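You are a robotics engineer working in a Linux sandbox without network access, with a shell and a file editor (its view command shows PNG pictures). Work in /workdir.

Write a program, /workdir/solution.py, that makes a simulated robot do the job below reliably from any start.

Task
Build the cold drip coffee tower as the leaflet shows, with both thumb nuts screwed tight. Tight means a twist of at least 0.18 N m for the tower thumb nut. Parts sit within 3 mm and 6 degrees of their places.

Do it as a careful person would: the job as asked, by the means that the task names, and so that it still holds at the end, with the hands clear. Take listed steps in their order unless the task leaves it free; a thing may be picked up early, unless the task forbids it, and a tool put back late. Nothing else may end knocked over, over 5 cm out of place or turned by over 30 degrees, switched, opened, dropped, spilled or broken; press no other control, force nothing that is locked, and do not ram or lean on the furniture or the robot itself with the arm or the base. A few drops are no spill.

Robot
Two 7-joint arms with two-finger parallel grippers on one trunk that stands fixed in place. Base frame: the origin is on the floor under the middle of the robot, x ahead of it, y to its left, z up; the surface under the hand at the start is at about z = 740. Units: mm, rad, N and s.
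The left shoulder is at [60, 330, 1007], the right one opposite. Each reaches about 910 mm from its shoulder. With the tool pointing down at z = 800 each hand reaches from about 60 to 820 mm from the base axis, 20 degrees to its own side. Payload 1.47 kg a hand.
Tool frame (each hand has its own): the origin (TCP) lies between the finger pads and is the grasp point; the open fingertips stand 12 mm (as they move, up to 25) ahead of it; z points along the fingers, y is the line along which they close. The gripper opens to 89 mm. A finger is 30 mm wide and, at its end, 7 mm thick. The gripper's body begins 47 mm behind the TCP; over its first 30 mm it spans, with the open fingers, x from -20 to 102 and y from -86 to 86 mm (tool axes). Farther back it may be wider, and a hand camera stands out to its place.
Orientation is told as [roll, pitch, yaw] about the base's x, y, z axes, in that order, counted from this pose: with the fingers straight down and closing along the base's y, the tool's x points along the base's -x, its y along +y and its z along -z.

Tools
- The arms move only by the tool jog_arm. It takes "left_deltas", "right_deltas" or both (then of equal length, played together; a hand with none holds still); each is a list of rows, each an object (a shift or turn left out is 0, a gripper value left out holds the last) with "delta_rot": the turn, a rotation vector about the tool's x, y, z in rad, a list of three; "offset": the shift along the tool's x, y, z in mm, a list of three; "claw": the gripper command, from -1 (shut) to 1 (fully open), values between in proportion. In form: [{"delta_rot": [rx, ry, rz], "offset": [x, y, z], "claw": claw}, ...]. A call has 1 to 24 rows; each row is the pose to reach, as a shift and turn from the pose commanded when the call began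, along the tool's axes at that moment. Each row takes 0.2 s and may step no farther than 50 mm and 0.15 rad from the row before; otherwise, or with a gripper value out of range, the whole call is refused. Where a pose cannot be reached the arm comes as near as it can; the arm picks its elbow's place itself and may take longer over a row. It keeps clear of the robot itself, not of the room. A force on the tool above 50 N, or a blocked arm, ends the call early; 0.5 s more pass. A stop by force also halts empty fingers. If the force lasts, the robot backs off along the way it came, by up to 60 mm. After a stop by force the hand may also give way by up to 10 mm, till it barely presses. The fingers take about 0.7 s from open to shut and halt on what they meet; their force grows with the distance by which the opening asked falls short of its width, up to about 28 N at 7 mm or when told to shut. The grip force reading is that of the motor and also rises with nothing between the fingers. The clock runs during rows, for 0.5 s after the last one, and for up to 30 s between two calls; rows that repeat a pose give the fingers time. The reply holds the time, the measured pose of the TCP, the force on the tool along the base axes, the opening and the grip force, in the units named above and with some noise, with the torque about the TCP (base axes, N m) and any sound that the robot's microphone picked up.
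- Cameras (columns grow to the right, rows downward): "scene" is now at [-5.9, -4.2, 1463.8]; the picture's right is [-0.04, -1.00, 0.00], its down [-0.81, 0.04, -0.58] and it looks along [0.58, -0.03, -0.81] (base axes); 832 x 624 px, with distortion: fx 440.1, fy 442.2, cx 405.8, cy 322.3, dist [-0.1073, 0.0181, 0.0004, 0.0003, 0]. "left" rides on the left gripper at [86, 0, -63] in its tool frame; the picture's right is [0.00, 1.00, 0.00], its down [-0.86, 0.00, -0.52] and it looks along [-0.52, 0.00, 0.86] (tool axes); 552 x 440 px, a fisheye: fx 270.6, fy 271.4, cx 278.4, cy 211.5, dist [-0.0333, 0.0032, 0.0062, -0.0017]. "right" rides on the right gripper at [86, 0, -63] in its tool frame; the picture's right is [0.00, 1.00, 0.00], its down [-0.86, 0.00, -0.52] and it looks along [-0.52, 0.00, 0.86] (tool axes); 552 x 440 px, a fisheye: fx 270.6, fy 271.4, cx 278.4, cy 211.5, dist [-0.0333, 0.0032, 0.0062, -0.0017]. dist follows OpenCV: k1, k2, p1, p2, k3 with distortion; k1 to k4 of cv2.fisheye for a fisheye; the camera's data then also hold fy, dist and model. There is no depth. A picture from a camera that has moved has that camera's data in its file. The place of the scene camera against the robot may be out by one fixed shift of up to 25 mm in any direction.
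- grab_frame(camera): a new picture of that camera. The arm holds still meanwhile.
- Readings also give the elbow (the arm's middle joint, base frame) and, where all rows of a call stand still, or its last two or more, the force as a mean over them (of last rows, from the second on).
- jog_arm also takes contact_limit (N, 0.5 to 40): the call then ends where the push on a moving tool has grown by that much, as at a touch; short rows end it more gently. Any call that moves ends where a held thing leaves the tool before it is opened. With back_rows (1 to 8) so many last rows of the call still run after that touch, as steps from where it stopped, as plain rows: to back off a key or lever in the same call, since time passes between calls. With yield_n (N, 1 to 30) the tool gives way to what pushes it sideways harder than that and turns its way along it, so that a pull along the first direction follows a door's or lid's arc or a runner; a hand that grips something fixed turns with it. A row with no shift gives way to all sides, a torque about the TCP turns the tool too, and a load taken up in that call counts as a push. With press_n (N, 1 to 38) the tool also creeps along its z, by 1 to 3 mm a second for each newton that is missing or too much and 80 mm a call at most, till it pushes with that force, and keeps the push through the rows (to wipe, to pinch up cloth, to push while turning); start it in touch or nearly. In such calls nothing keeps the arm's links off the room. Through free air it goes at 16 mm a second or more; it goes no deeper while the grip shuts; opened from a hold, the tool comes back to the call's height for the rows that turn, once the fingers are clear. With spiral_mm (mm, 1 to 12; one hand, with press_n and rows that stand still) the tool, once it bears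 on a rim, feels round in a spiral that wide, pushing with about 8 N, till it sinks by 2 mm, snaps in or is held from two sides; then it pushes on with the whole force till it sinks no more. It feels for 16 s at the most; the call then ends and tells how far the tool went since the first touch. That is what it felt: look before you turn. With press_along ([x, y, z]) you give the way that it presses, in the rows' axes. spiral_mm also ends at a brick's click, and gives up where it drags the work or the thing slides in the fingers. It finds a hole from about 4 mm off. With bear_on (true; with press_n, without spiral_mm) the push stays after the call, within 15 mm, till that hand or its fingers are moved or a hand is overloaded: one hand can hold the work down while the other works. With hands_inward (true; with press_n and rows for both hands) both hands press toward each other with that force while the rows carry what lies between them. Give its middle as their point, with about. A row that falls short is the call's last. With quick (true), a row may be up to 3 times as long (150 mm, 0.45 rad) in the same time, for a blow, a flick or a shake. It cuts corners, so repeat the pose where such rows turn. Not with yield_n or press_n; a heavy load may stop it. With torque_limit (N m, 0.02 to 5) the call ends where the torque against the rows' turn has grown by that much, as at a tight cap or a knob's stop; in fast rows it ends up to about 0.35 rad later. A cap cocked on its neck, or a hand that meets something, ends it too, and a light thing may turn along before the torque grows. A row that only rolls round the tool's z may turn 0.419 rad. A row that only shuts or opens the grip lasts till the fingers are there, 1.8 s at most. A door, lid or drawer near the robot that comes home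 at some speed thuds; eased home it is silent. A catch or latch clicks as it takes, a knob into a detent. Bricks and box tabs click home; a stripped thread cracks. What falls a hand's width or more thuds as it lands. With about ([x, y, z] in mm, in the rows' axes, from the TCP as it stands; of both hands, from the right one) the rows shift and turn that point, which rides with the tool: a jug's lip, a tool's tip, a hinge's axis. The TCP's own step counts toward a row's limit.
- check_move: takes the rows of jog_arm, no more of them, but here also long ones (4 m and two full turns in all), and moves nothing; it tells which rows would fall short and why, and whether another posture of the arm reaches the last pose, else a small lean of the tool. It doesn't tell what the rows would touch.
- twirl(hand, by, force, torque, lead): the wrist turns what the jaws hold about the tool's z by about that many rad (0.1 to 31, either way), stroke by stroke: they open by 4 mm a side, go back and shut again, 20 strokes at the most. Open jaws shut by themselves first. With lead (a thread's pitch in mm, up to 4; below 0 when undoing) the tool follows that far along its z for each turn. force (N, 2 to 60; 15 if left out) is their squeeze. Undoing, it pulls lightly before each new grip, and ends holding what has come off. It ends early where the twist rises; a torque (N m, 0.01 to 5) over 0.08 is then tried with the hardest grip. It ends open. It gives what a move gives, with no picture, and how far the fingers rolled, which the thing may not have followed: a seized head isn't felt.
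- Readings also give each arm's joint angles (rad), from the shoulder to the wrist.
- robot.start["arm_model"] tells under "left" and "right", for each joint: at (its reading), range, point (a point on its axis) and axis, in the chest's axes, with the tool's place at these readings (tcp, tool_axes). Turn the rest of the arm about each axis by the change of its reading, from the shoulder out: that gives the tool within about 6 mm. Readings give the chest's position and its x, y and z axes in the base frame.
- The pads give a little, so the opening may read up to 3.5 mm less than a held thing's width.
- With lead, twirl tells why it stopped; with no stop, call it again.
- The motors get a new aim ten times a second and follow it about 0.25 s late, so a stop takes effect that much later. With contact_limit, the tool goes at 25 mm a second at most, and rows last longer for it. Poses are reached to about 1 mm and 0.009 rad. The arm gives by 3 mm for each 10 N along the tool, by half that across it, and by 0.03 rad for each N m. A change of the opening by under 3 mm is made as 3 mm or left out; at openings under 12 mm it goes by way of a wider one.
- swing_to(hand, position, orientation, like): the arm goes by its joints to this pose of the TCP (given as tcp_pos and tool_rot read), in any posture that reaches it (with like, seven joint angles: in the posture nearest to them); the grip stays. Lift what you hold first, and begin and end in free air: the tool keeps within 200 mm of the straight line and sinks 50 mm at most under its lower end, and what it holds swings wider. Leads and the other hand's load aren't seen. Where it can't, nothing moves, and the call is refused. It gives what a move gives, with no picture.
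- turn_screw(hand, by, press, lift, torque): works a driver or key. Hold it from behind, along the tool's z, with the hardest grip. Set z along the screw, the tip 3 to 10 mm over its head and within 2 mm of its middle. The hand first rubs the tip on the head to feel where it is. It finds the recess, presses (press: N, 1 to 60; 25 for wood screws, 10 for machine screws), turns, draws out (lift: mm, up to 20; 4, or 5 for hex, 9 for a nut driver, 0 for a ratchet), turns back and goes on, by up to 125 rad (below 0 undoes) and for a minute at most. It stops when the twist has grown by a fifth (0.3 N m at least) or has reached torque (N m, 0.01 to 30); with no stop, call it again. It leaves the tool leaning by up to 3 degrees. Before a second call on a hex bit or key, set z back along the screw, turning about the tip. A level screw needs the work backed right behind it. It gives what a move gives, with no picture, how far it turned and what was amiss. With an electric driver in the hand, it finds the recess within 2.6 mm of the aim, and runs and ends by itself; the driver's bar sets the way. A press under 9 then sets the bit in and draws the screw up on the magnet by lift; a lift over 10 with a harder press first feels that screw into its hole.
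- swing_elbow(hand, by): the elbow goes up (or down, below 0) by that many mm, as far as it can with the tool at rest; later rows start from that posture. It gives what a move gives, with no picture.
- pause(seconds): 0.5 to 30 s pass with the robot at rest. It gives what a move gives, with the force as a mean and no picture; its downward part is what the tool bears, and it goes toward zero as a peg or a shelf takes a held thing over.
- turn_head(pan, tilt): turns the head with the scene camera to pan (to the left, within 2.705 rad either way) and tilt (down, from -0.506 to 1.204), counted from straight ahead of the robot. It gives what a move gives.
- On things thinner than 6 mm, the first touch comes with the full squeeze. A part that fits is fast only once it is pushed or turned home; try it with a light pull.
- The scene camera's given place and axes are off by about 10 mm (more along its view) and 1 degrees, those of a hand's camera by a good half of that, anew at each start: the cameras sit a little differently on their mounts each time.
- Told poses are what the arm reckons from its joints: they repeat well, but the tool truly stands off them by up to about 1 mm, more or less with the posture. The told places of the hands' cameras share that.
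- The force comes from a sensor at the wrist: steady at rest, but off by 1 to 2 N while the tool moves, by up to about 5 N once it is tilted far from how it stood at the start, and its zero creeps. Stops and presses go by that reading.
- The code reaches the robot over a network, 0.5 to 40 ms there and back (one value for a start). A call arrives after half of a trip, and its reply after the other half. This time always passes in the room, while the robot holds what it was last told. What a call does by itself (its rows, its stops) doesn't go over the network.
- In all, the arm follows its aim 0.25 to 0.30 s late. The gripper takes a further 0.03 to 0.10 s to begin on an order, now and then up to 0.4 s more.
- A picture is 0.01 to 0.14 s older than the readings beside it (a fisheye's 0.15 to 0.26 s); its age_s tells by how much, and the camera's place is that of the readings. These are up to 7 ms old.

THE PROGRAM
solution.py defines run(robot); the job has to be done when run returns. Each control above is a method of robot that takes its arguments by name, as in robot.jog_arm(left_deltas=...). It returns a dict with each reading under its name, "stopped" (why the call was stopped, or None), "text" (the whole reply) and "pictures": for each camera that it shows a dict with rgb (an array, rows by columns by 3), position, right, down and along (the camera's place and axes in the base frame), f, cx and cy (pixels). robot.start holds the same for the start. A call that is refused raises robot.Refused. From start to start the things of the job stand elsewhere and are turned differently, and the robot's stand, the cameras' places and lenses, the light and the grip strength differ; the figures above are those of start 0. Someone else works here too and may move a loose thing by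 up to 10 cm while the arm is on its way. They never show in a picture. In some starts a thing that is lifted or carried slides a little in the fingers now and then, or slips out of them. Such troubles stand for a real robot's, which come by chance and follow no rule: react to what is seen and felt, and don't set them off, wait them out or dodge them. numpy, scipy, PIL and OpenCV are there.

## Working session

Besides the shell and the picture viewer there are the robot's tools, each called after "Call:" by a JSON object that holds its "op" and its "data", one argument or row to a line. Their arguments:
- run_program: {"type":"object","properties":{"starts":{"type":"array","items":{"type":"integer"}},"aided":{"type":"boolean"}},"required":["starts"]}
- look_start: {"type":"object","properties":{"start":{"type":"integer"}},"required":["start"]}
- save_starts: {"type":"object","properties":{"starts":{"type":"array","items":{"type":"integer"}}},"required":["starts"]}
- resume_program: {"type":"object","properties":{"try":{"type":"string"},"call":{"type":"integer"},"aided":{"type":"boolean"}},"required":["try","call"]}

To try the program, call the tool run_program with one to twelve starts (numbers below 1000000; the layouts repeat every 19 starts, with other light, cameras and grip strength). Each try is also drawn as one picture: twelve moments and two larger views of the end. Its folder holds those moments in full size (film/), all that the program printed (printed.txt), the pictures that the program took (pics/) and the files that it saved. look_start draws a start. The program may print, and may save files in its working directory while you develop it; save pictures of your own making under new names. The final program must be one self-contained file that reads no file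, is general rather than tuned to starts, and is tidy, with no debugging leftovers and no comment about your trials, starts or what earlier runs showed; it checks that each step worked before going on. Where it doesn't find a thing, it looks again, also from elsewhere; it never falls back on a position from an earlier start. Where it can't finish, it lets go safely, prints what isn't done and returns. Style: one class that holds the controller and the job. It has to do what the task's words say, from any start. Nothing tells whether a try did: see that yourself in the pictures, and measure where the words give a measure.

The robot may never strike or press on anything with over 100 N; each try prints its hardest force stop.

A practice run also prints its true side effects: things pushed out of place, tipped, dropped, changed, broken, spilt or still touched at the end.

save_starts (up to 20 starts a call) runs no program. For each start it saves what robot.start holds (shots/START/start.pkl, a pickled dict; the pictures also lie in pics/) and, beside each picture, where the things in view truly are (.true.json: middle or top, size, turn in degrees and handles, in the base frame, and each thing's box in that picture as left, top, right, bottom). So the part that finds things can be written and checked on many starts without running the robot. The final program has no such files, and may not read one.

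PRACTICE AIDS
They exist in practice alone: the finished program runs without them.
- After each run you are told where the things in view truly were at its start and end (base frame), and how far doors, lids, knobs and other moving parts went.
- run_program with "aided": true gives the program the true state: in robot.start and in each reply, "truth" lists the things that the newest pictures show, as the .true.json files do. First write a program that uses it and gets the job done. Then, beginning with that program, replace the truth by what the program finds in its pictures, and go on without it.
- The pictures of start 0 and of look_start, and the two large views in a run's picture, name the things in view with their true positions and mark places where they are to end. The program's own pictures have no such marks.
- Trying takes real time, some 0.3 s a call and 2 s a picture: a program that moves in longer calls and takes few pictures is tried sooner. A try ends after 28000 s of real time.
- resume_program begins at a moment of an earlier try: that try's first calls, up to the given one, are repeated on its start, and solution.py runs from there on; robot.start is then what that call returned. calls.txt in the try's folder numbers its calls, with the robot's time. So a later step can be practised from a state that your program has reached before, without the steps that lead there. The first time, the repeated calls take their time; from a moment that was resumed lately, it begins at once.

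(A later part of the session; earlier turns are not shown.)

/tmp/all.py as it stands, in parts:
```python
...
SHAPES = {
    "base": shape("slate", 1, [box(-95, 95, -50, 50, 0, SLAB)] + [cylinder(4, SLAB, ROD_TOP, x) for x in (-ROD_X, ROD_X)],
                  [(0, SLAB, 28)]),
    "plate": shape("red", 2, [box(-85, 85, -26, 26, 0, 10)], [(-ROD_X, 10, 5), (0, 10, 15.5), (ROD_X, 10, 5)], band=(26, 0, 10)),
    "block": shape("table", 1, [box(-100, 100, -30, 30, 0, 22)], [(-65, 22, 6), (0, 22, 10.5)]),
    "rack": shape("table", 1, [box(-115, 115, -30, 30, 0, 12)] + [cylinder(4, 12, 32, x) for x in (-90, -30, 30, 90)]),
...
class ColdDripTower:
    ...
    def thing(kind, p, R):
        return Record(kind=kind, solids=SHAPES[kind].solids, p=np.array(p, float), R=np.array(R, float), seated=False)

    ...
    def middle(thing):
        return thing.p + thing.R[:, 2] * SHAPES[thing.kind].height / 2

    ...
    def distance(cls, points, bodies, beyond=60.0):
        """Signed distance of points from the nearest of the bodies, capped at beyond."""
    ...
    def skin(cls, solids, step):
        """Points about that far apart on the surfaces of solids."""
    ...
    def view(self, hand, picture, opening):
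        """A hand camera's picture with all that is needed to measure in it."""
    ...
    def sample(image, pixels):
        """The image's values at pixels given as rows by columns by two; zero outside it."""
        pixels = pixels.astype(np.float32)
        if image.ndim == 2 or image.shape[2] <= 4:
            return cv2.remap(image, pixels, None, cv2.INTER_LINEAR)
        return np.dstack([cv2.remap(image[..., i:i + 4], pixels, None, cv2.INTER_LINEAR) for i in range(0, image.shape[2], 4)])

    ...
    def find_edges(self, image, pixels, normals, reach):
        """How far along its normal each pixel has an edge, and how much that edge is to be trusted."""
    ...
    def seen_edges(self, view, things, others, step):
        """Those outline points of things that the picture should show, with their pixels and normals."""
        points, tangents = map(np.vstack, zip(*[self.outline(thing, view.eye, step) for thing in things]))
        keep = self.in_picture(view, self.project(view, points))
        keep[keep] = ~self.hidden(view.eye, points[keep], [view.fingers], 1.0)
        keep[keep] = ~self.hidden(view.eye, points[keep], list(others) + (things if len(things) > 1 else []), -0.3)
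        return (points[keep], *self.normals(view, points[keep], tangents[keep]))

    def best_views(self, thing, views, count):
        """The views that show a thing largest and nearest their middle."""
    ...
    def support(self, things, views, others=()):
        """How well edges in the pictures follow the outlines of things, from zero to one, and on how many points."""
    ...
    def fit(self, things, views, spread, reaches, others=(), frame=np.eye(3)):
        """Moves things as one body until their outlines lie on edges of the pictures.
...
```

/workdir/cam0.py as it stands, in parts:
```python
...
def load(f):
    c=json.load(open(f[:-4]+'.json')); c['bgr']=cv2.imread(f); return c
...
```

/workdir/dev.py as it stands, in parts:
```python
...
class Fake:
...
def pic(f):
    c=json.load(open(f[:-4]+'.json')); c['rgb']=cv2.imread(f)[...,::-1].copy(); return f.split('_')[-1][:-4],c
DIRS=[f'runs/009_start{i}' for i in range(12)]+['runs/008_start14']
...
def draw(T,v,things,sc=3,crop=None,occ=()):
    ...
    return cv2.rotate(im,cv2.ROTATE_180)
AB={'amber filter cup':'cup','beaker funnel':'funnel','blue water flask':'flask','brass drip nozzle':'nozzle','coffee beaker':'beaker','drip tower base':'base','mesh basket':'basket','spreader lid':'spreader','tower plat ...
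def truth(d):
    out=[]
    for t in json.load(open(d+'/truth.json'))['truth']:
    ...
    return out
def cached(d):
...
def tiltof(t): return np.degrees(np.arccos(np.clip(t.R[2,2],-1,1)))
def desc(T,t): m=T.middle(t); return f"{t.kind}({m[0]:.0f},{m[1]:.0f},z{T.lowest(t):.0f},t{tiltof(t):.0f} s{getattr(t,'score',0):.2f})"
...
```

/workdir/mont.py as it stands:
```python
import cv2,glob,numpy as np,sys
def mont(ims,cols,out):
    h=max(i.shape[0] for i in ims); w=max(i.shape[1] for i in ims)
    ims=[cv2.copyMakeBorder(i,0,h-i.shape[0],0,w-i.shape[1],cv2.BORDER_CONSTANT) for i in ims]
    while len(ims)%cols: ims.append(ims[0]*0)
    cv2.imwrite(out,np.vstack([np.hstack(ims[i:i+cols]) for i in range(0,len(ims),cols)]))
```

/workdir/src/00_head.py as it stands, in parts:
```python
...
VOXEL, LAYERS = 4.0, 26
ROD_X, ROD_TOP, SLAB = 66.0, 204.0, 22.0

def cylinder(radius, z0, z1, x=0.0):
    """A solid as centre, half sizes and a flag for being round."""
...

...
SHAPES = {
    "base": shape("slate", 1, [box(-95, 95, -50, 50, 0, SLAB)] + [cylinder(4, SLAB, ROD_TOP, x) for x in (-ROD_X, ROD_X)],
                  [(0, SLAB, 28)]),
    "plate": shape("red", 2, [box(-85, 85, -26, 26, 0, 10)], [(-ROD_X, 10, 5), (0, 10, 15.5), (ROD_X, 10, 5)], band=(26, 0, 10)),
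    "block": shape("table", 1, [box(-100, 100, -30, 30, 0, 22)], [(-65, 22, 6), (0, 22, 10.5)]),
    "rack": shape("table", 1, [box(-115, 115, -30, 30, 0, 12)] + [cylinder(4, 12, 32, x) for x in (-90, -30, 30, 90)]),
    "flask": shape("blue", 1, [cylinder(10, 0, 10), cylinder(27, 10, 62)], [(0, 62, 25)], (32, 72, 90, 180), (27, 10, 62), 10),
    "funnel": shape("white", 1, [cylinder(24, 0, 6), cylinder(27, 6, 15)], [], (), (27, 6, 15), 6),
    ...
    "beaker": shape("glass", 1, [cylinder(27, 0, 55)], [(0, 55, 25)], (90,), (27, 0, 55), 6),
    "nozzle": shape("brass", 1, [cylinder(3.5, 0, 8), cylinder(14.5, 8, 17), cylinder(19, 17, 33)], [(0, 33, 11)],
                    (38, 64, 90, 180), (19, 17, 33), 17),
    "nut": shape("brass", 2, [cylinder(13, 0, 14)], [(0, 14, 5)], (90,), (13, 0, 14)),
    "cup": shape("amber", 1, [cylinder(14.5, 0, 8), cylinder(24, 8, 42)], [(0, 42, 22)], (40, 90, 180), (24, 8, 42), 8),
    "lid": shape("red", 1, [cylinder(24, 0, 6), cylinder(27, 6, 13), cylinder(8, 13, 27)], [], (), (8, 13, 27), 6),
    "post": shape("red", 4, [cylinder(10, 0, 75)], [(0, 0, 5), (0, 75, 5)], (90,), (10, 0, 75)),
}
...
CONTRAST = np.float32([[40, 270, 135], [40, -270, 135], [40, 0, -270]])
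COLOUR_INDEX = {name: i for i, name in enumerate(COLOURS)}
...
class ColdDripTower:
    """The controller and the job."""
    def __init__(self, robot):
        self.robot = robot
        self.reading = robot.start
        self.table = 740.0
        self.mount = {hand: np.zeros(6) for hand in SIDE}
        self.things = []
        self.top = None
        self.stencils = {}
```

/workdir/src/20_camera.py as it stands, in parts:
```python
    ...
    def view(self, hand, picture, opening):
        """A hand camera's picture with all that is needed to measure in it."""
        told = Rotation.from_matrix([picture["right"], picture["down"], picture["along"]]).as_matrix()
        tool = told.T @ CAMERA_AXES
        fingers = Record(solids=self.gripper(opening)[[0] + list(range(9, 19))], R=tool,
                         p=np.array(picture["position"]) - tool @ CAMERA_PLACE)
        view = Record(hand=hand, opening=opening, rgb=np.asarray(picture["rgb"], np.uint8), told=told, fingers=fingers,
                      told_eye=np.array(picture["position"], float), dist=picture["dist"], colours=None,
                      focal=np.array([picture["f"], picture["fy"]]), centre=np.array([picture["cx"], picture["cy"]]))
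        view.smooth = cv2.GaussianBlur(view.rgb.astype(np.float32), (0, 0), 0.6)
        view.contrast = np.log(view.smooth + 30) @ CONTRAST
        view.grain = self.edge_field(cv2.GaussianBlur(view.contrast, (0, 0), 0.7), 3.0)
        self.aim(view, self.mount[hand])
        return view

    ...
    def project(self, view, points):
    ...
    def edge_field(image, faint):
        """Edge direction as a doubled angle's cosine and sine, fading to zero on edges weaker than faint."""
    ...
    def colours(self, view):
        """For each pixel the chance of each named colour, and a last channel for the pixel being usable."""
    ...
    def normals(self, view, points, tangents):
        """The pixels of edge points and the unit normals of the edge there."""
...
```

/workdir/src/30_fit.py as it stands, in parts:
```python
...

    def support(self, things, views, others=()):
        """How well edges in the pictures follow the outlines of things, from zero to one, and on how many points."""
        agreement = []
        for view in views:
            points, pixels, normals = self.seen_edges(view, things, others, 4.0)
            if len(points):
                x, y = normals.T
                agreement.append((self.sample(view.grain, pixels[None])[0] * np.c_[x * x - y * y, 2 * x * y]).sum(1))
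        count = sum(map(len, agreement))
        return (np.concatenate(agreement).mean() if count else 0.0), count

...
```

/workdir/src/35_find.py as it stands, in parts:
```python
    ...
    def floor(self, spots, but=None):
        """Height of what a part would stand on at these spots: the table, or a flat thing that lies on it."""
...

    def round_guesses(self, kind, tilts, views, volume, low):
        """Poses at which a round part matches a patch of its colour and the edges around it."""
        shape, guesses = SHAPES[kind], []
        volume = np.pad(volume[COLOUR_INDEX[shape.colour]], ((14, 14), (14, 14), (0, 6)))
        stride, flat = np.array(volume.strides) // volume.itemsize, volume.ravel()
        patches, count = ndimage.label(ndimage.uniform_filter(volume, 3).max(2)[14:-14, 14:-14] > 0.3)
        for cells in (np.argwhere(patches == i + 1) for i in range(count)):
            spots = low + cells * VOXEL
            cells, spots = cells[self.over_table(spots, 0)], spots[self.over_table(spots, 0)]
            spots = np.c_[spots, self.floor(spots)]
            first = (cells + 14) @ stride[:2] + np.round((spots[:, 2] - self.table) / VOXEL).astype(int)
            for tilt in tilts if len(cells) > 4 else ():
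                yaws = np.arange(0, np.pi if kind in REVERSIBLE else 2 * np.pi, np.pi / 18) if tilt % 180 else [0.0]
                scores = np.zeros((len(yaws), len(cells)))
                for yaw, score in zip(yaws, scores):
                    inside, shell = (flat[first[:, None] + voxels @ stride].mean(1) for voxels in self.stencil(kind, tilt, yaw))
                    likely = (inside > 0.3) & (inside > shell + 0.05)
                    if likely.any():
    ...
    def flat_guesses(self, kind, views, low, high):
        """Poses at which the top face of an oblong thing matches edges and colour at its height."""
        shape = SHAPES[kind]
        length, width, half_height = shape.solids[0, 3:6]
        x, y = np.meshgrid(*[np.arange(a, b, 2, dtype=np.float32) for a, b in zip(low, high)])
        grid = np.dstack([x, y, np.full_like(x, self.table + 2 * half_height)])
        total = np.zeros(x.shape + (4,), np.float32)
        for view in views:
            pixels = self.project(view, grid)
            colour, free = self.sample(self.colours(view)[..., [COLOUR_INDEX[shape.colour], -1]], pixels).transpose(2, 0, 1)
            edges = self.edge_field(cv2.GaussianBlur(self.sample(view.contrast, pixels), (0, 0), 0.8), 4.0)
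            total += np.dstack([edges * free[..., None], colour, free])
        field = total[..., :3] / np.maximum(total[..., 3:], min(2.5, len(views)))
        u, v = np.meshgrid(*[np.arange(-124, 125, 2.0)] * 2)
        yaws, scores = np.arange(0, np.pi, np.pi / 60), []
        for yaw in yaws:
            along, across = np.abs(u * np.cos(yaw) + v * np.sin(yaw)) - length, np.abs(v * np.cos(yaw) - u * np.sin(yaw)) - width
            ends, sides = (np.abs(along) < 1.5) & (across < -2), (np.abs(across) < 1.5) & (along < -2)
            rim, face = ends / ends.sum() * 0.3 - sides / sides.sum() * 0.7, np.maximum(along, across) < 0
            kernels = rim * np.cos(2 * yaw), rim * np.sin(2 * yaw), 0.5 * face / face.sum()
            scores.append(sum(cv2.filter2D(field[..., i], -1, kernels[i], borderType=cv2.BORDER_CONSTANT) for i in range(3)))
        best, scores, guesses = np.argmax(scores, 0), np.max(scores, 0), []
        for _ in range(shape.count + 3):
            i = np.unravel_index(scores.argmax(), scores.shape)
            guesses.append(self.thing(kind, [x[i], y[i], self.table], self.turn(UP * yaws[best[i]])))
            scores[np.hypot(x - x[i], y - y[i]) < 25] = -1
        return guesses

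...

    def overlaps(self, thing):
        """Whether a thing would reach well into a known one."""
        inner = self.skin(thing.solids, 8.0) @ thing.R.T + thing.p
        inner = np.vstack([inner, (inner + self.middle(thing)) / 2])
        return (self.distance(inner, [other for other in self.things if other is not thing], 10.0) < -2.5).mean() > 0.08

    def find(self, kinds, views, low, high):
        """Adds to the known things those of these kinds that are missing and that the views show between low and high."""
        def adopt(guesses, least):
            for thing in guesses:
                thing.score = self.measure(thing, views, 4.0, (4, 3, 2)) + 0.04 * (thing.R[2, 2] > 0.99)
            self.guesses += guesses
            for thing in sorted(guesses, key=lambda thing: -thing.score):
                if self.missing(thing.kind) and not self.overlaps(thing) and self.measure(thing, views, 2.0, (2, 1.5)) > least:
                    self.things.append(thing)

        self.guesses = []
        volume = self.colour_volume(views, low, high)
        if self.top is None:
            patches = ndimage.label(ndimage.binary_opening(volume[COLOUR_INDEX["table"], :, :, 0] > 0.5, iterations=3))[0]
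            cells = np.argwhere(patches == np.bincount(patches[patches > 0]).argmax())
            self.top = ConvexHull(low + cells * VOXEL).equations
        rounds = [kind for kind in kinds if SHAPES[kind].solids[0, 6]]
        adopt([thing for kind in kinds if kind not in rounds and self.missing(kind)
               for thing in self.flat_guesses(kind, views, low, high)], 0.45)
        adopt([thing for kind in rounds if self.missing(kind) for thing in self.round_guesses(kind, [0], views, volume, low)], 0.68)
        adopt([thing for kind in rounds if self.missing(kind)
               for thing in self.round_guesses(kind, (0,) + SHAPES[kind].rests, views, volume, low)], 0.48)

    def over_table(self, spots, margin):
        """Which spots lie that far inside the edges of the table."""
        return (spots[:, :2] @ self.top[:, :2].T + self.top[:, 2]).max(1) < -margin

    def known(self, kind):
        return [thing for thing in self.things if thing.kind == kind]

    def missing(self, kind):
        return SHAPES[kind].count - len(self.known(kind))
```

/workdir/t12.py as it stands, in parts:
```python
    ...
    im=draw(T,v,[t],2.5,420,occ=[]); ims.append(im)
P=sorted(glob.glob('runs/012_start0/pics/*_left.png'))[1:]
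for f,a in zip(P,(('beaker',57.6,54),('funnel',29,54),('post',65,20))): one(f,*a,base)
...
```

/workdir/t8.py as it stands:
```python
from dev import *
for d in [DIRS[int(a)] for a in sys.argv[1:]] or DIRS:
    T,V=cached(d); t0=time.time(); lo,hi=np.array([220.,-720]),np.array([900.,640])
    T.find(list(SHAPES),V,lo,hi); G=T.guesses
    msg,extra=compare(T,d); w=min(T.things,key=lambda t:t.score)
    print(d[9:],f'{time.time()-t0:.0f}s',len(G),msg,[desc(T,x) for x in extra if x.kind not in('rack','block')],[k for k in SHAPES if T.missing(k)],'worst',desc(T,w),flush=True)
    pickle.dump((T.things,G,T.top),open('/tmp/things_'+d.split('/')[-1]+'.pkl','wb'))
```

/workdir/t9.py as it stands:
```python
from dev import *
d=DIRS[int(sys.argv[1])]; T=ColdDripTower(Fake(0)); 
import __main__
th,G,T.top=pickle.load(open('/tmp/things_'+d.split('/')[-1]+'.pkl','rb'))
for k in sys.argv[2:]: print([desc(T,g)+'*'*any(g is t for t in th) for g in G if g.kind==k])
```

View /tmp/m.png

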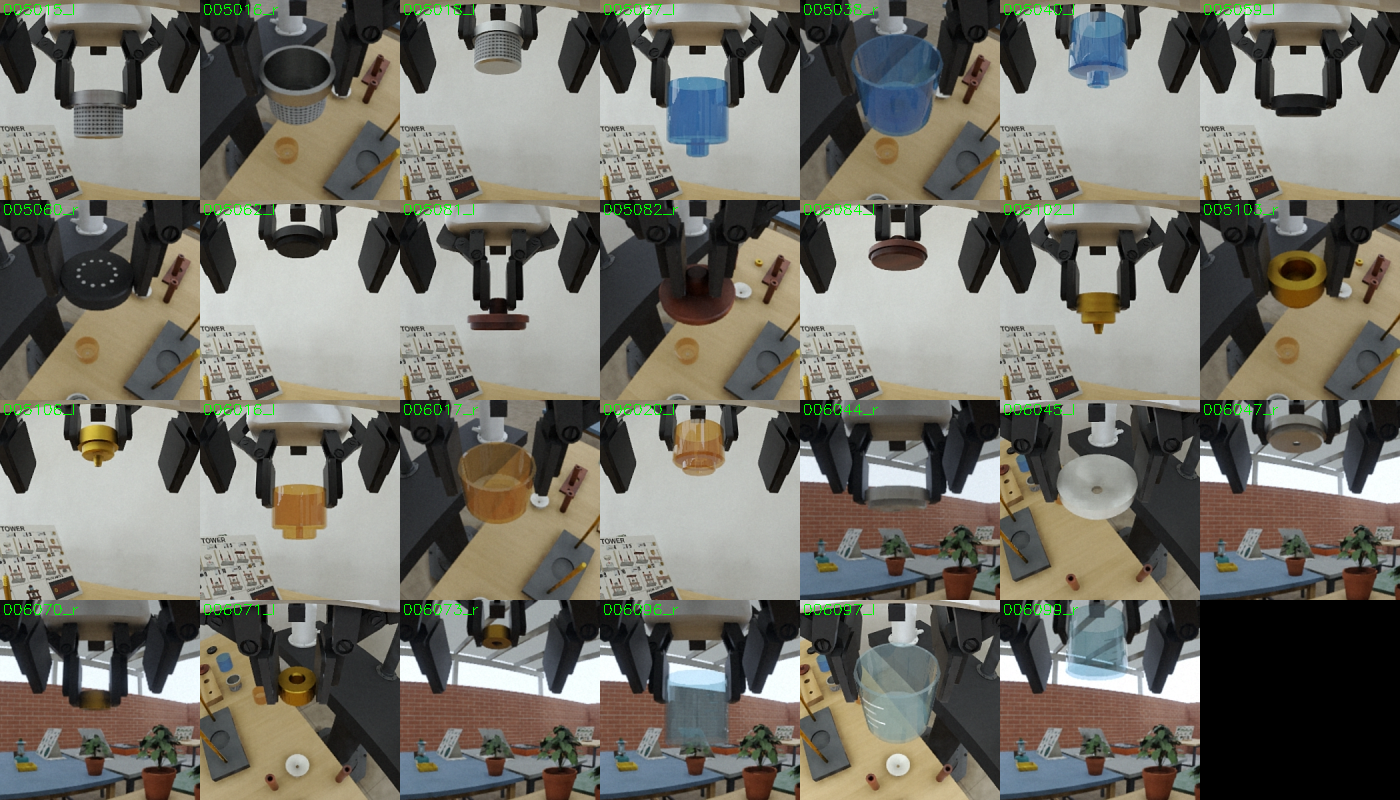

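```bash
cd /workdir && cat > t16.py <<'EOF'
from dev import *
T,V=cached(DIRS[0]); ims=[]
for side,own,kind,w,tz in (('005/037_left','005/038_right','flask',54,65),('005/102_left','005/103_right','nozzle',38,45),('005/081_left','005/082_right','lid',16,42),('005/059_left','005/060_right','spreader',48,31),('006/016_left','006/017_right','cup',48,47)):
    f=lambda s:'runs/'+s.replace('/','_start0/pics/')+'.png'
    v=T.view(*pic(f(own)),w); s=T.view(*pic(f(side)),88.9); best=None
    for dz in (-6,-3,0,3,6):
        t=T.thing(kind,v.fingers.p-[0,0,tz+dz],np.eye(3)); T.fit([t],[v],[0.01,0.02,0.01,2,2,4],(8,5,3,2),[],v.fingers.R); t.s=T.support([t],[v])[0]
        if best is None or t.s>best.s: best=t
    t=best; ims.append(draw(T,v,[t],2,280)); T.fit([t],[s],[0.005,0.005,0.005,1.5,1.5,1.5],(5,3,2),[v.fingers]); 
    k=np.linalg.norm(T.middle(t)-s.eye)/270; print(kind,round(t.s,2),'mm/px at zoom',k/4)
    ims.append(draw(T,s,[t],4,560))
ims=[cv2.resize(i,(280,280)) if n%2==0 else i for n,i in enumerate(ims)]
big=ims[1::2]; small=np.vstack([np.hstack([ims[0],ims[2]]),np.hstack([ims[4],ims[6]])])
mont(big+[small],3,'/tmp/m.png')
EOF
python3 t16.py
```

```text
flask 0.83 mm/px at zoom 0.14513938654820593
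nozzle 0.89 mm/px at zoom 0.14365091439456518
lid 0.74 mm/px at zoom 0.1450066035920232
spreader 0.7 mm/px at zoom 0.14530153067593826
cup 0.82 mm/px at zoom 0.14531541312817198
```

View /tmp/m.png

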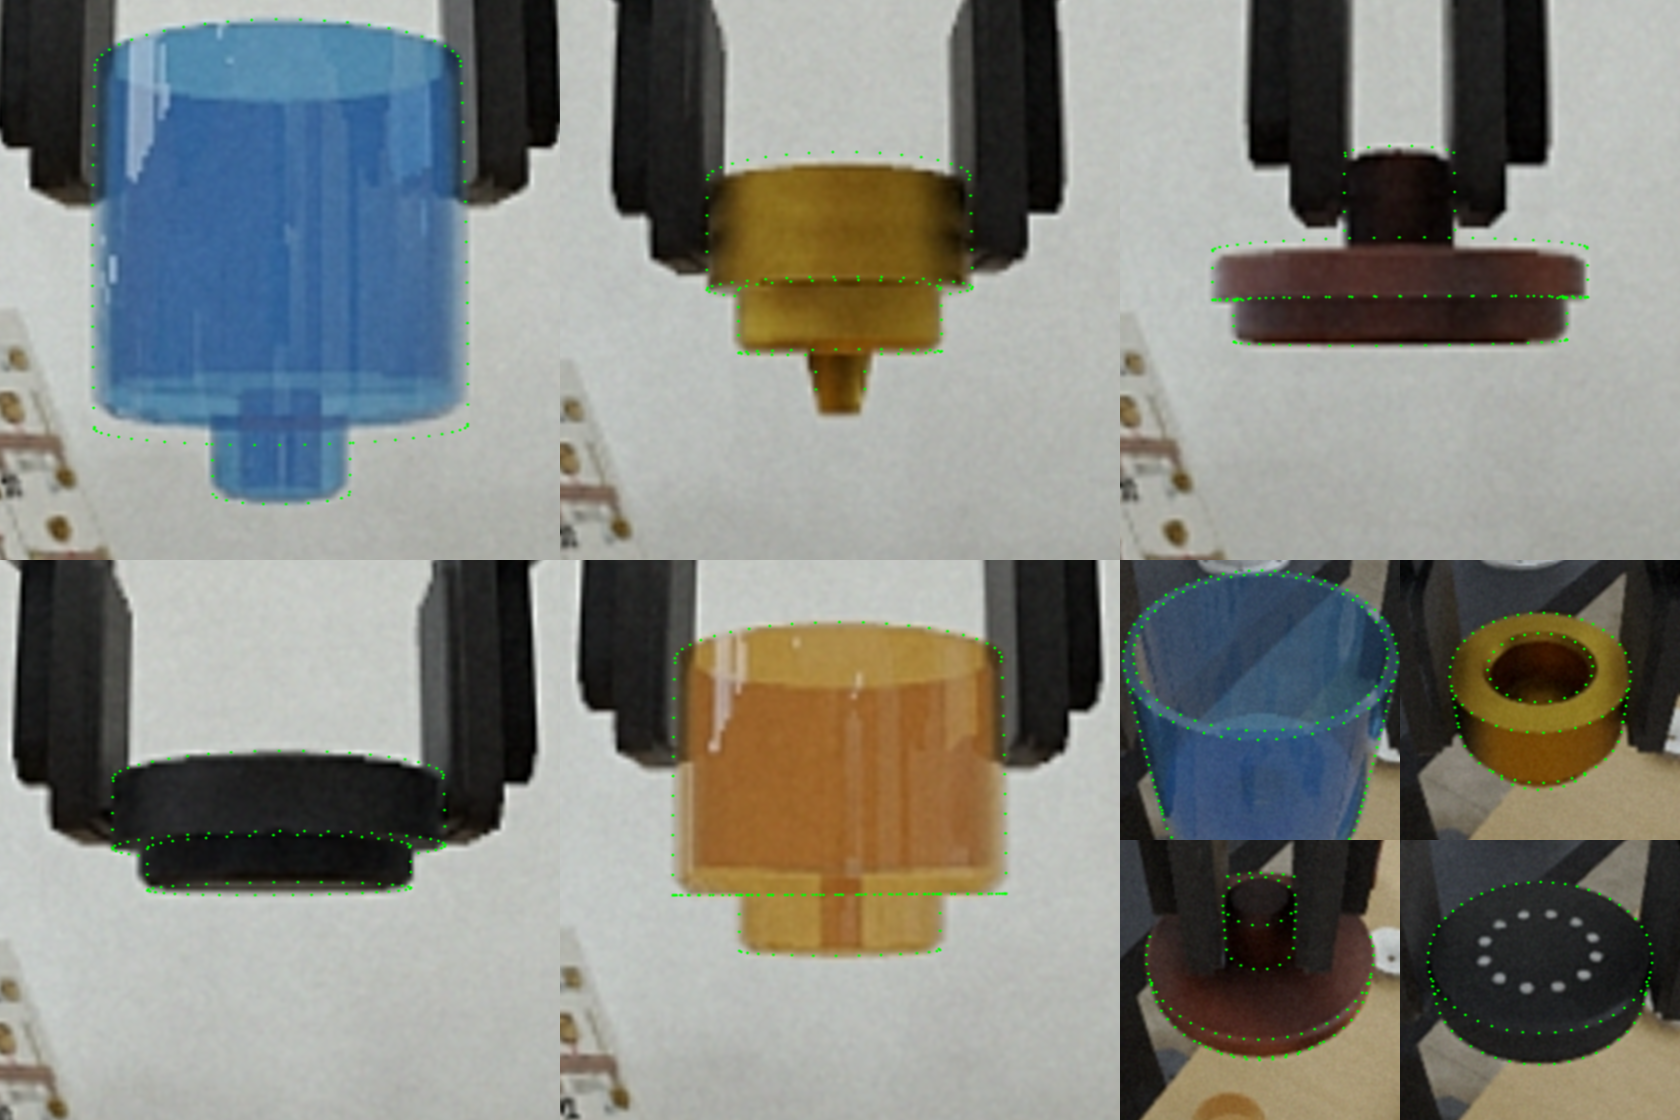

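```bash
cd /workdir && python3 - <<'EOF'
s=open('src/00_head.py').read()
for a,b in (('[cylinder(10, 0, 10), cylinder(27, 10, 62)], [(0, 62, 25)], (32, 72, 90, 180), (27, 10, 62), 10)','[cylinder(10, 0, 12), cylinder(27, 12, 62)], [(0, 62, 25)], (35, 72, 90, 180), (27, 12, 62), 12)'),
('[cylinder(3.5, 0, 8), cylinder(14.5, 8, 17), cylinder(19, 17, 33)]','[cylinder(3.3, 0, 9), cylinder(14.5, 9, 18), cylinder(19, 18, 33)]'),('(38, 64, 90, 180), (19, 17, 33), 17)','(40, 64, 90, 180), (19, 18, 33), 18)'),
('cylinder(27, 6, 13), cylinder(8, 13, 27)], [], (), (8, 13, 27)','cylinder(27, 6, 12.5), cylinder(8, 12.5, 27)], [], (), (8, 12.5, 27)'),
('[cylinder(10, 0, 75)], [(0, 0, 5), (0, 75, 5)]','[cylinder(9.8, 0, 75)], [(0, 0, 4.6), (0, 75, 4.6)]'),('[cylinder(13, 0, 14)], [(0, 14, 5)]','[cylinder(12.8, 0, 14)], [(0, 14, 4.6)]'),
('[(-ROD_X, 10, 5), (0, 10, 15.5), (ROD_X, 10, 5)]','[(-ROD_X, 10, 4.7), (0, 10, 15.5), (ROD_X, 10, 4.7)]'),('cylinder(4, SLAB, ROD_TOP, x)','cylinder(3.9, SLAB, ROD_TOP, x)')):
    assert a in s,a; s=s.replace(a,b)
open('src/00_head.py','w').write(s)
EOF
export OMP_NUM_THREADS=1; python3 t8.py 0 2 4 6 8 > /tmp/a.txt & python3 t8.py 12 9 11 7 >/tmp/b.txt; wait; cat /tmp/a.txt /tmp/b.txt; python3 t9.py 12 nozzle nut; python3 t9.py 9 post
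```

```text
start0 26s 46 [] ['nut(371,264,z739,t0 s0.88)'] [] worst post(433,235,z749,t0 s0.71)
start2 26s 48 [] ['nut(450,-34,z740,t0 s0.92)'] [] worst post(545,78,z750,t0 s0.71)
start4 25s 45 [] ['nut(439,337,z739,t0 s0.96)'] [] worst rack(660,304,z739,t0 s0.65)
start6 23s 37 [] ['nut(570,338,z740,t0 s0.93)'] [] worst rack(740,130,z737,t0 s0.69)
start8 25s 42 [] ['nut(743,448,z739,t0 s0.80)'] [] worst rack(640,329,z738,t0 s0.69)
start14 32s 51 ['MISS nozzle[499.0, -83.0, 759.0]t90'] ['nut(339,99,z739,t0 s0.90)', 'nozzle(341,101,z741,t180 s0.53)'] [] worst nozzle(341,101,z741,t180 s0.53)
start9 26s 46 [] ['nut(387,211,z740,t0 s0.94)'] [] worst block(489,-371,z739,t0 s0.69)
start11 31s 54 [] ['nut(269,377,z739,t0 s0.89)'] [] worst block(476,-169,z740,t0 s0.64)
start7 24s 40 ['MISS lid[418.0, -361.0, 775.0]t0'] ['nut(321,190,z740,t0 s0.90)'] ['block', 'lid'] worst rack(540,279,z739,t0 s0.59)
['nozzle(506,-86,z740,t0 s0.46)', 'nozzle(343,102,z740,t0 s0.39)', 'nozzle(458,245,z740,t0 s0.36)', 'nozzle(509,-82,z739,t41 s0.49)', 'nozzle(341,101,z741,t180 s0.53)*', 'nozzle(505,-85,z740,t180 s0.49)', 'nozzle(508,-81,z739,t65 s0.43)', 'nozzle(500,-84,z739,t89 s0.37)', 'nozzle(459,245,z740,t180 s0.52)', 'nozzle(506,-86,z740,t0 s0.46)']
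['nut(339,99,z739,t0 s0.90)*', 'nut(462,245,z739,t0 s0.82)*', 'nut(504,-90,z740,t0 s0.35)']
['post(456,23,z740,t0 s0.92)*', 'post(610,48,z740,t0 s0.89)*', 'post(639,178,z740,t0 s0.90)*', 'post(456,23,z740,t0 s0.92)', 'post(610,48,z740,t0 s0.89)', 'post(639,178,z740,t0 s0.90)', 'post(443,142,z750,t89 s0.70)*', 'post(885,191,z739,t89 s0.24)', 'post(571,-275,z749,t90 s0.36)', 'post(575,-372,z749,t89 s0.33)', 'post(459,212,z749,t90 s0.25)', 'post(489,208,z747,t94 s0.22)', 'post(600,-274,z747,t93 s0.30)']
```

```bash
cd /workdir && cat > t14.py <<'EOF'
from dev import *
def feats(T,t,W,o):
    g=[];s=[]
    for v in W:
        P,px,n=T.seen_edges(v,[t],o,4.0)
        if len(P):
            x,y=n.T; g.append((T.sample(v.grain,px[None])[0]*np.c_[x*x-y*y,2*x*y]).sum(1)); of,tr=T.find_edges(v.smooth,px,n,2); s.append(tr*np.exp(-of**2/0.8))
    if not g: return dict.fromkeys(['grain','sharp','mean','prod','prod2'],0)
    g=np.concatenate(g); s=np.concatenate(s)
    return dict(grain=g.mean(),sharp=s.mean(),mean=(g.mean()+s.mean())/2,prod=(s*np.clip(g,0,1)).mean(),prod2=(s*(g+1)/2).mean())
R={}
for di in (0,2,4,6,8,9,11,12):
    d=DIRS[di]; T,V=cached(d); th,G,T.top=pickle.load(open('/tmp/things_'+d.split('/')[-1]+'.pkl','rb'))
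    if di==12: th=[t for t in th if t.kind!='nozzle']+[g for g in G if g.kind=='nozzle' and 85<tiltof(g)<95]
    bad=[g for g in G if not any(np.linalg.norm(T.middle(g)-T.middle(t))<(5 if g.kind==t.kind else 12) and (g.kind!=t.kind or abs(tiltof(g)-tiltof(t))<12) for t in th)]
    for good,L in ((1,th),(0,bad)):
        for t in L:
            o=[x for x in th if x is not t and (good or np.linalg.norm(T.middle(x)-T.middle(t))>20)]
            f=feats(T,t,T.best_views(t,V,7),o)
            if di==12 and t.kind=='nozzle': print(desc(T,t),{k:round(float(x),2) for k,x in f.items()})
            for k,x in f.items(): R.setdefault(k,{}).setdefault(t.kind,[[],[]])[good].append(x)
print(' '*8,' '.join(k[:8].ljust(8) for k in SHAPES))
for k in R: print(k.ljust(8),' '.join(f"{100*min(R[k][n][1]):.0f}/{100*max(R[k][n][0]+[0]):.0f}".ljust(8) for n in SHAPES))
EOF
python3 t14.py
```

```text
nozzle(500,-84,z739,t89 s0.37) {'grain': 0.37, 'sharp': 0.55, 'mean': 0.46, 'prod': 0.29, 'prod2': 0.39}
nozzle(506,-86,z740,t0 s0.46) {'grain': 0.42, 'sharp': 0.34, 'mean': 0.38, 'prod': 0.2, 'prod2': 0.26}
nozzle(509,-82,z739,t41 s0.49) {'grain': 0.49, 'sharp': 0.33, 'mean': 0.41, 'prod': 0.2, 'prod2': 0.26}
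nozzle(505,-85,z740,t180 s0.49) {'grain': 0.49, 'sharp': 0.32, 'mean': 0.4, 'prod': 0.2, 'prod2': 0.25}
nozzle(508,-81,z739,t65 s0.43) {'grain': 0.43, 'sharp': 0.32, 'mean': 0.37, 'prod': 0.18, 'prod2': 0.24}
nozzle(506,-86,z740,t0 s0.46) {'grain': 0.42, 'sharp': 0.33, 'mean': 0.37, 'prod': 0.2, 'prod2': 0.25}
         base     plate    block    rack     flask    funnel   spreader basket   beaker   nozzle   nut      cup      lid      post    
grain    88/39    82/69    63/54    62/49    67/46    94/0     89/40    84/0     69/0     37/66    77/38    78/0     75/43    67/43   
sharp    58/34    61/67    57/52    64/50    44/34    67/0     68/26    56/0     38/0     53/38    72/33    44/0     50/29    55/52   
mean     73/36    73/68    60/53    63/49    61/40    81/0     79/33    70/0     54/0     46/51    75/35    61/0     65/35    61/45   
prod     53/28    53/59    44/44    48/40    40/24    64/0     62/17    50/0     30/0     29/29    60/18    38/0     42/21    42/42   
prod2    55/30    57/63    50/48    55/45    42/28    65/0     65/21    53/0     34/0     39/33    66/24    41/0     46/25    48/46   
```

```bash
cd /workdir && python3 - <<'EOF'
s=open('src/30_fit.py').read()
s=s.replace("""                x, y = normals.T
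                agreement.append((self.sample(view.grain, pixels[None])[0] * np.c_[x * x - y * y, 2 * x * y]).sum(1))
""","""                offset, trust = self.find_edges(view.smooth, pixels, normals, 2)
                agreement.append(trust * np.exp(-offset ** 2 / 0.8) * (1 + self.alignment(view, pixels[None], normals)[0]) / 2)
""")
s=s.replace("""    def support(self""","""    def alignment(self, view, pixels, normals):
        \"\"\"From one where the picture's edges at rows of pixels have these normals, to minus one where they run across.\"\"\"
        x, y = normals.T
        return (self.sample(view.grain, pixels) * np.c_[x * x - y * y, 2 * x * y]).sum(2)

    def support(self""")
open('src/30_fit.py','w').write(s)
s=open('src/20_camera.py').read()
s=s.replace("""        view.contrast = np.log(view.smooth + 30) @ CONTRAST
        view.grain = self.edge_field(cv2.GaussianBlur(view.contrast, (0, 0), 0.7), 3.0)
""","""        view.grain = self.edge_field(cv2.GaussianBlur(np.log(view.smooth + 30) @ CONTRAST, (0, 0), 0.7), 3.0)
""")
open('src/20_camera.py','w').write(s)
s=open('src/35_find.py').read()
s=s.replace("self.sample(view.contrast, pixels)","self.sample(view.smooth, pixels)")
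s=s.replace("""                x, y = normals.T
                grain = self.sample(view.grain, self.project(view, np.float32(points + shifts[:, None])))
                total += (grain * np.c_[x * x - y * y, 2 * x * y]).sum((1, 2))
""","""                total += self.alignment(view, self.project(view, np.float32(points + shifts[:, None])), normals).sum(1)
""")
s=s.replace("def round_guesses(self, kind, tilts, views, volume, low):","def round_guesses(self, kind, tilts, views, volume, low, lift=0.0):").replace("spots = np.c_[spots, self.floor(spots)]","spots = np.c_[spots, np.maximum(self.floor(spots), self.table + lift)]")
i=s.index("    def overlaps"); j=s.index("    def find(")
s=s[:i]+'''    def overlaps(self, thing):
        """Whether a thing and a known one would reach well into each other."""
        def inside(a, b):
            points = self.skin(a.solids, 8.0) @ a.R.T + a.p
            return (self.distance(np.vstack([points, (points + self.middle(a)) / 2]), [b], 10.0) < -2.5).mean() > 0.08
        near = [other for other in self.things if other is not thing and np.linalg.norm(other.p - thing.p) < 200]
        return any(inside(thing, other) or inside(other, thing) for other in near)

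'''+s[j:]
s=s.replace("+ 0.04 * (thing.R[2, 2] > 0.99)","+ 0.03 * (thing.R[2, 2] > 0.99)").replace("low, high)], 0.45)","low, high)], 0.38)").replace("low)], 0.68)","low)], 0.45)")
s=s.replace("""        adopt([thing for kind in rounds if self.missing(kind)
               for thing in self.round_guesses(kind, (0,) + SHAPES[kind].rests, views, volume, low)], 0.48)
""","""        adopt([thing for kind in rounds if self.missing(kind)
               for thing in self.round_guesses(kind, (0,) + SHAPES[kind].rests, views, volume, low)], 0.3)
        adopt([thing for kind in rounds if self.missing(kind) for lift in (11, 22)
               for thing in self.round_guesses(kind, [0], views, volume, low, lift)], 0.38)

    def map_clutter(self, views):
        \"\"\"Maps what else stands on the far half of the table: the space that no clear sight line passes through.\"\"\"
        x, y = np.meshgrid(*[np.arange(a, b, CLUTTER_STEP, dtype=np.float32) for a, b in zip(CLUTTER_LOW[:2], (1000, 760))], indexing="ij")
        heights = self.table + np.arange(CLUTTER_LOW[2], 300, CLUTTER_STEP)
        sights = np.zeros(x.shape + heights.shape)
        for view in views:
            clear = (self.colours(view)[..., COLOUR_INDEX["table"]] > 0.4).astype(np.uint8)
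            for thing in self.things:
                for solid in thing.solids + [0, 0, 0, 4, 4, 4, 0]:
                    pixels = self.project(view, self.skin(solid[None], 20.0) @ thing.R.T + thing.p)
                    cv2.fillConvexPoly(clear, cv2.convexHull(np.int32(pixels)), 1)
            clear = cv2.morphologyEx(clear, cv2.MORPH_OPEN, np.ones((7, 7))) * self.colours(view)[..., -1]
            for k, z in enumerate(heights):
                sights[..., k] += self.sample(clear, self.project(view, np.dstack([x, y, np.full_like(x, z)])))
        solid = (sights < 0.8) & self.over_table(np.c_[x.ravel(), y.ravel()], -40).reshape(x.shape + (1,))
        solid = np.pad(ndimage.binary_opening(solid, np.ones((2, 2, 2))), ((0, 0), (0, 0), (0, 8)))
        self.clutter = (ndimage.distance_transform_edt(~solid) - 0.5) * CLUTTER_STEP
""")
open('src/35_find.py','w').write(s)
s=open('src/00_head.py').read()
s=s.replace("ROD_X, ROD_TOP","CLUTTER_LOW, CLUTTER_STEP = np.array([480.0, -840.0, 20.0]), 10.0\nROD_X, ROD_TOP",1).replace("        self.top = None\n","        self.top = self.clutter = None\n")
open('src/00_head.py','w').write(s)
s=open('t8.py').read()
s=s.replace("    msg,extra","    T.map_clutter(V); np.save('/tmp/clutter_'+d.split('/')[-1],T.clutter)\n    msg,extra")
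open('t8.py','w').write(s)
EOF
export OMP_NUM_THREADS=1; python3 t8.py 0 1 2 3 4 5 6 > /tmp/a.txt & python3 t8.py 7 8 9 10 11 12 >/tmp/b.txt; wait; cat /tmp/a.txt /tmp/b.txt
cat > t17.py <<'EOF'
from dev import *
ims=[]
for d in DIRS[:12]:
    n=d.split('/')[-1]; T=ColdDripTower(Fake(0)); th,G,T.top=pickle.load(open('/tmp/things_'+n+'.pkl','rb')); C=np.load('/tmp/clutter_'+n+'.npy')<0
    low=np.where(C.any(2),C.argmax(2)*10+20,999); im=np.zeros((80,160,3),np.uint8)+255
    col=cv2.applyColorMap(np.clip(255-low*255/300,0,255).astype(np.uint8),cv2.COLORMAP_JET); col[low>900]=255; im[28:]=col
    im=cv2.resize(im,None,fx=3,fy=3,interpolation=cv2.INTER_NEAREST)
    for t in th:
        for p in T.skin(t.solids,6)@t.R.T+t.p: cv2.circle(im,(int((p[1]+845)*.3),int((p[0]-195)*.3)),0,(0,0,0),-1)
    x,y=np.meshgrid(np.arange(240)/.3+195,np.arange(480)/.3-845,indexing='ij'); m=T.over_table(np.c_[x.ravel(),y.ravel()],0).reshape(x.shape).astype(np.uint8)
    im[cv2.morphologyEx(m,cv2.MORPH_GRADIENT,np.ones((2,2)))>0]=(255,0,255)
    im=cv2.rotate(im,cv2.ROTATE_180); cv2.putText(im,n[9:],(2,230),0,0.5,(0,0,255),1); ims.append(im)
mont(ims,3,'/tmp/m.png')
EOF
python3 t17.py
```

```text
start0 23s 36 [] ['nut(371,264,z739,t0 s0.76)'] [] worst cup(350,-114,z741,t0 s0.49)
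start1 24s 37 [] ['nut(488,-20,z740,t0 s0.77)'] [] worst beaker(741,-90,z741,t0 s0.53)
start2 25s 40 [] ['nut(450,-34,z740,t0 s0.77)'] [] worst beaker(533,249,z739,t0 s0.44)
start3 25s 39 [] ['nut(464,100,z740,t0 s0.74)'] [] worst beaker(428,259,z740,t0 s0.45)
start4 30s 47 [] ['nut(439,337,z739,t0 s0.74)'] [] worst beaker(355,41,z741,t0 s0.37)
start5 29s 47 [] ['nut(427,124,z740,t0 s0.75)'] [] worst beaker(558,214,z740,t0 s0.44)
start6 26s 40 [] ['nut(570,338,z740,t0 s0.78)'] [] worst beaker(772,-67,z740,t0 s0.46)
start7 27s 44 [] ['nut(321,190,z740,t0 s0.70)'] [] worst beaker(305,354,z739,t0 s0.40)
start8 28s 44 [] ['nut(743,448,z739,t0 s0.68)'] [] worst beaker(429,434,z739,t0 s0.46)
start9 32s 53 [] ['nut(387,211,z740,t0 s0.78)'] [] worst flask(344,-326,z740,t0 s0.45)
start10 25s 40 [] ['nut(419,34,z740,t0 s0.72)'] [] worst beaker(384,363,z739,t0 s0.42)
start11 40s 60 [] ['nut(269,377,z739,t0 s0.75)'] [] worst beaker(317,181,z740,t0 s0.43)
start14 34s 53 [] ['nut(339,99,z739,t0 s0.70)'] [] worst nozzle(500,-84,z739,t89 s0.39)
```

View /tmp/m.png

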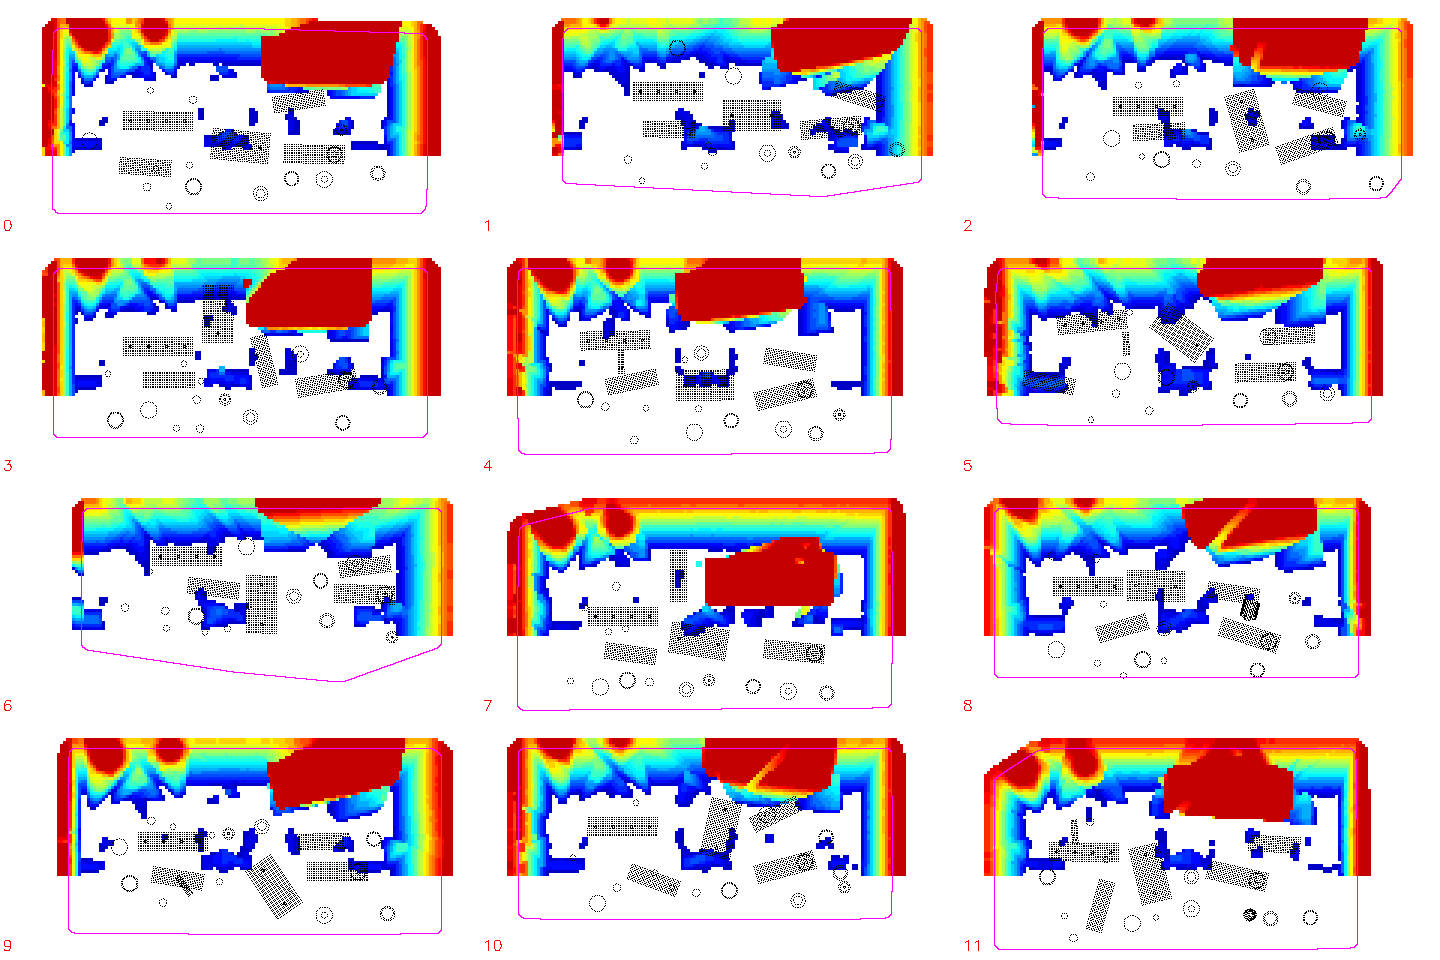

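```bash
cd /workdir
python3 - <<'EOF'
from dev import *
seen=set()
for f in glob.glob('shots/*/pics/*.true.json')+glob.glob('runs/00[89]*/truth.json'):
    j=json.load(open(f))
    for t in j.get('things',j.get('truth',[])):
        if t['name'] not in AB or t['name'].startswith('drilled'):
            k=(t['name'],str(t['size']),t['tilt'],str(t['foot_top_z']))
            if k not in seen: seen.add(k); print(f[:16],t)
ims=[]
for di,k in ((7,1),(7,9),(3,11),(10,11),(4,3),(11,1)):
    T,V=cached(DIRS[di]); ims.append(cv2.resize(cv2.rotate(V[k].rgb[...,::-1],cv2.ROTATE_180),None,fx=.85,fy=.85,interpolation=cv2.INTER_AREA))
mont(ims,3,'/tmp/m.png')
EOF
```

```text
(no output)
```

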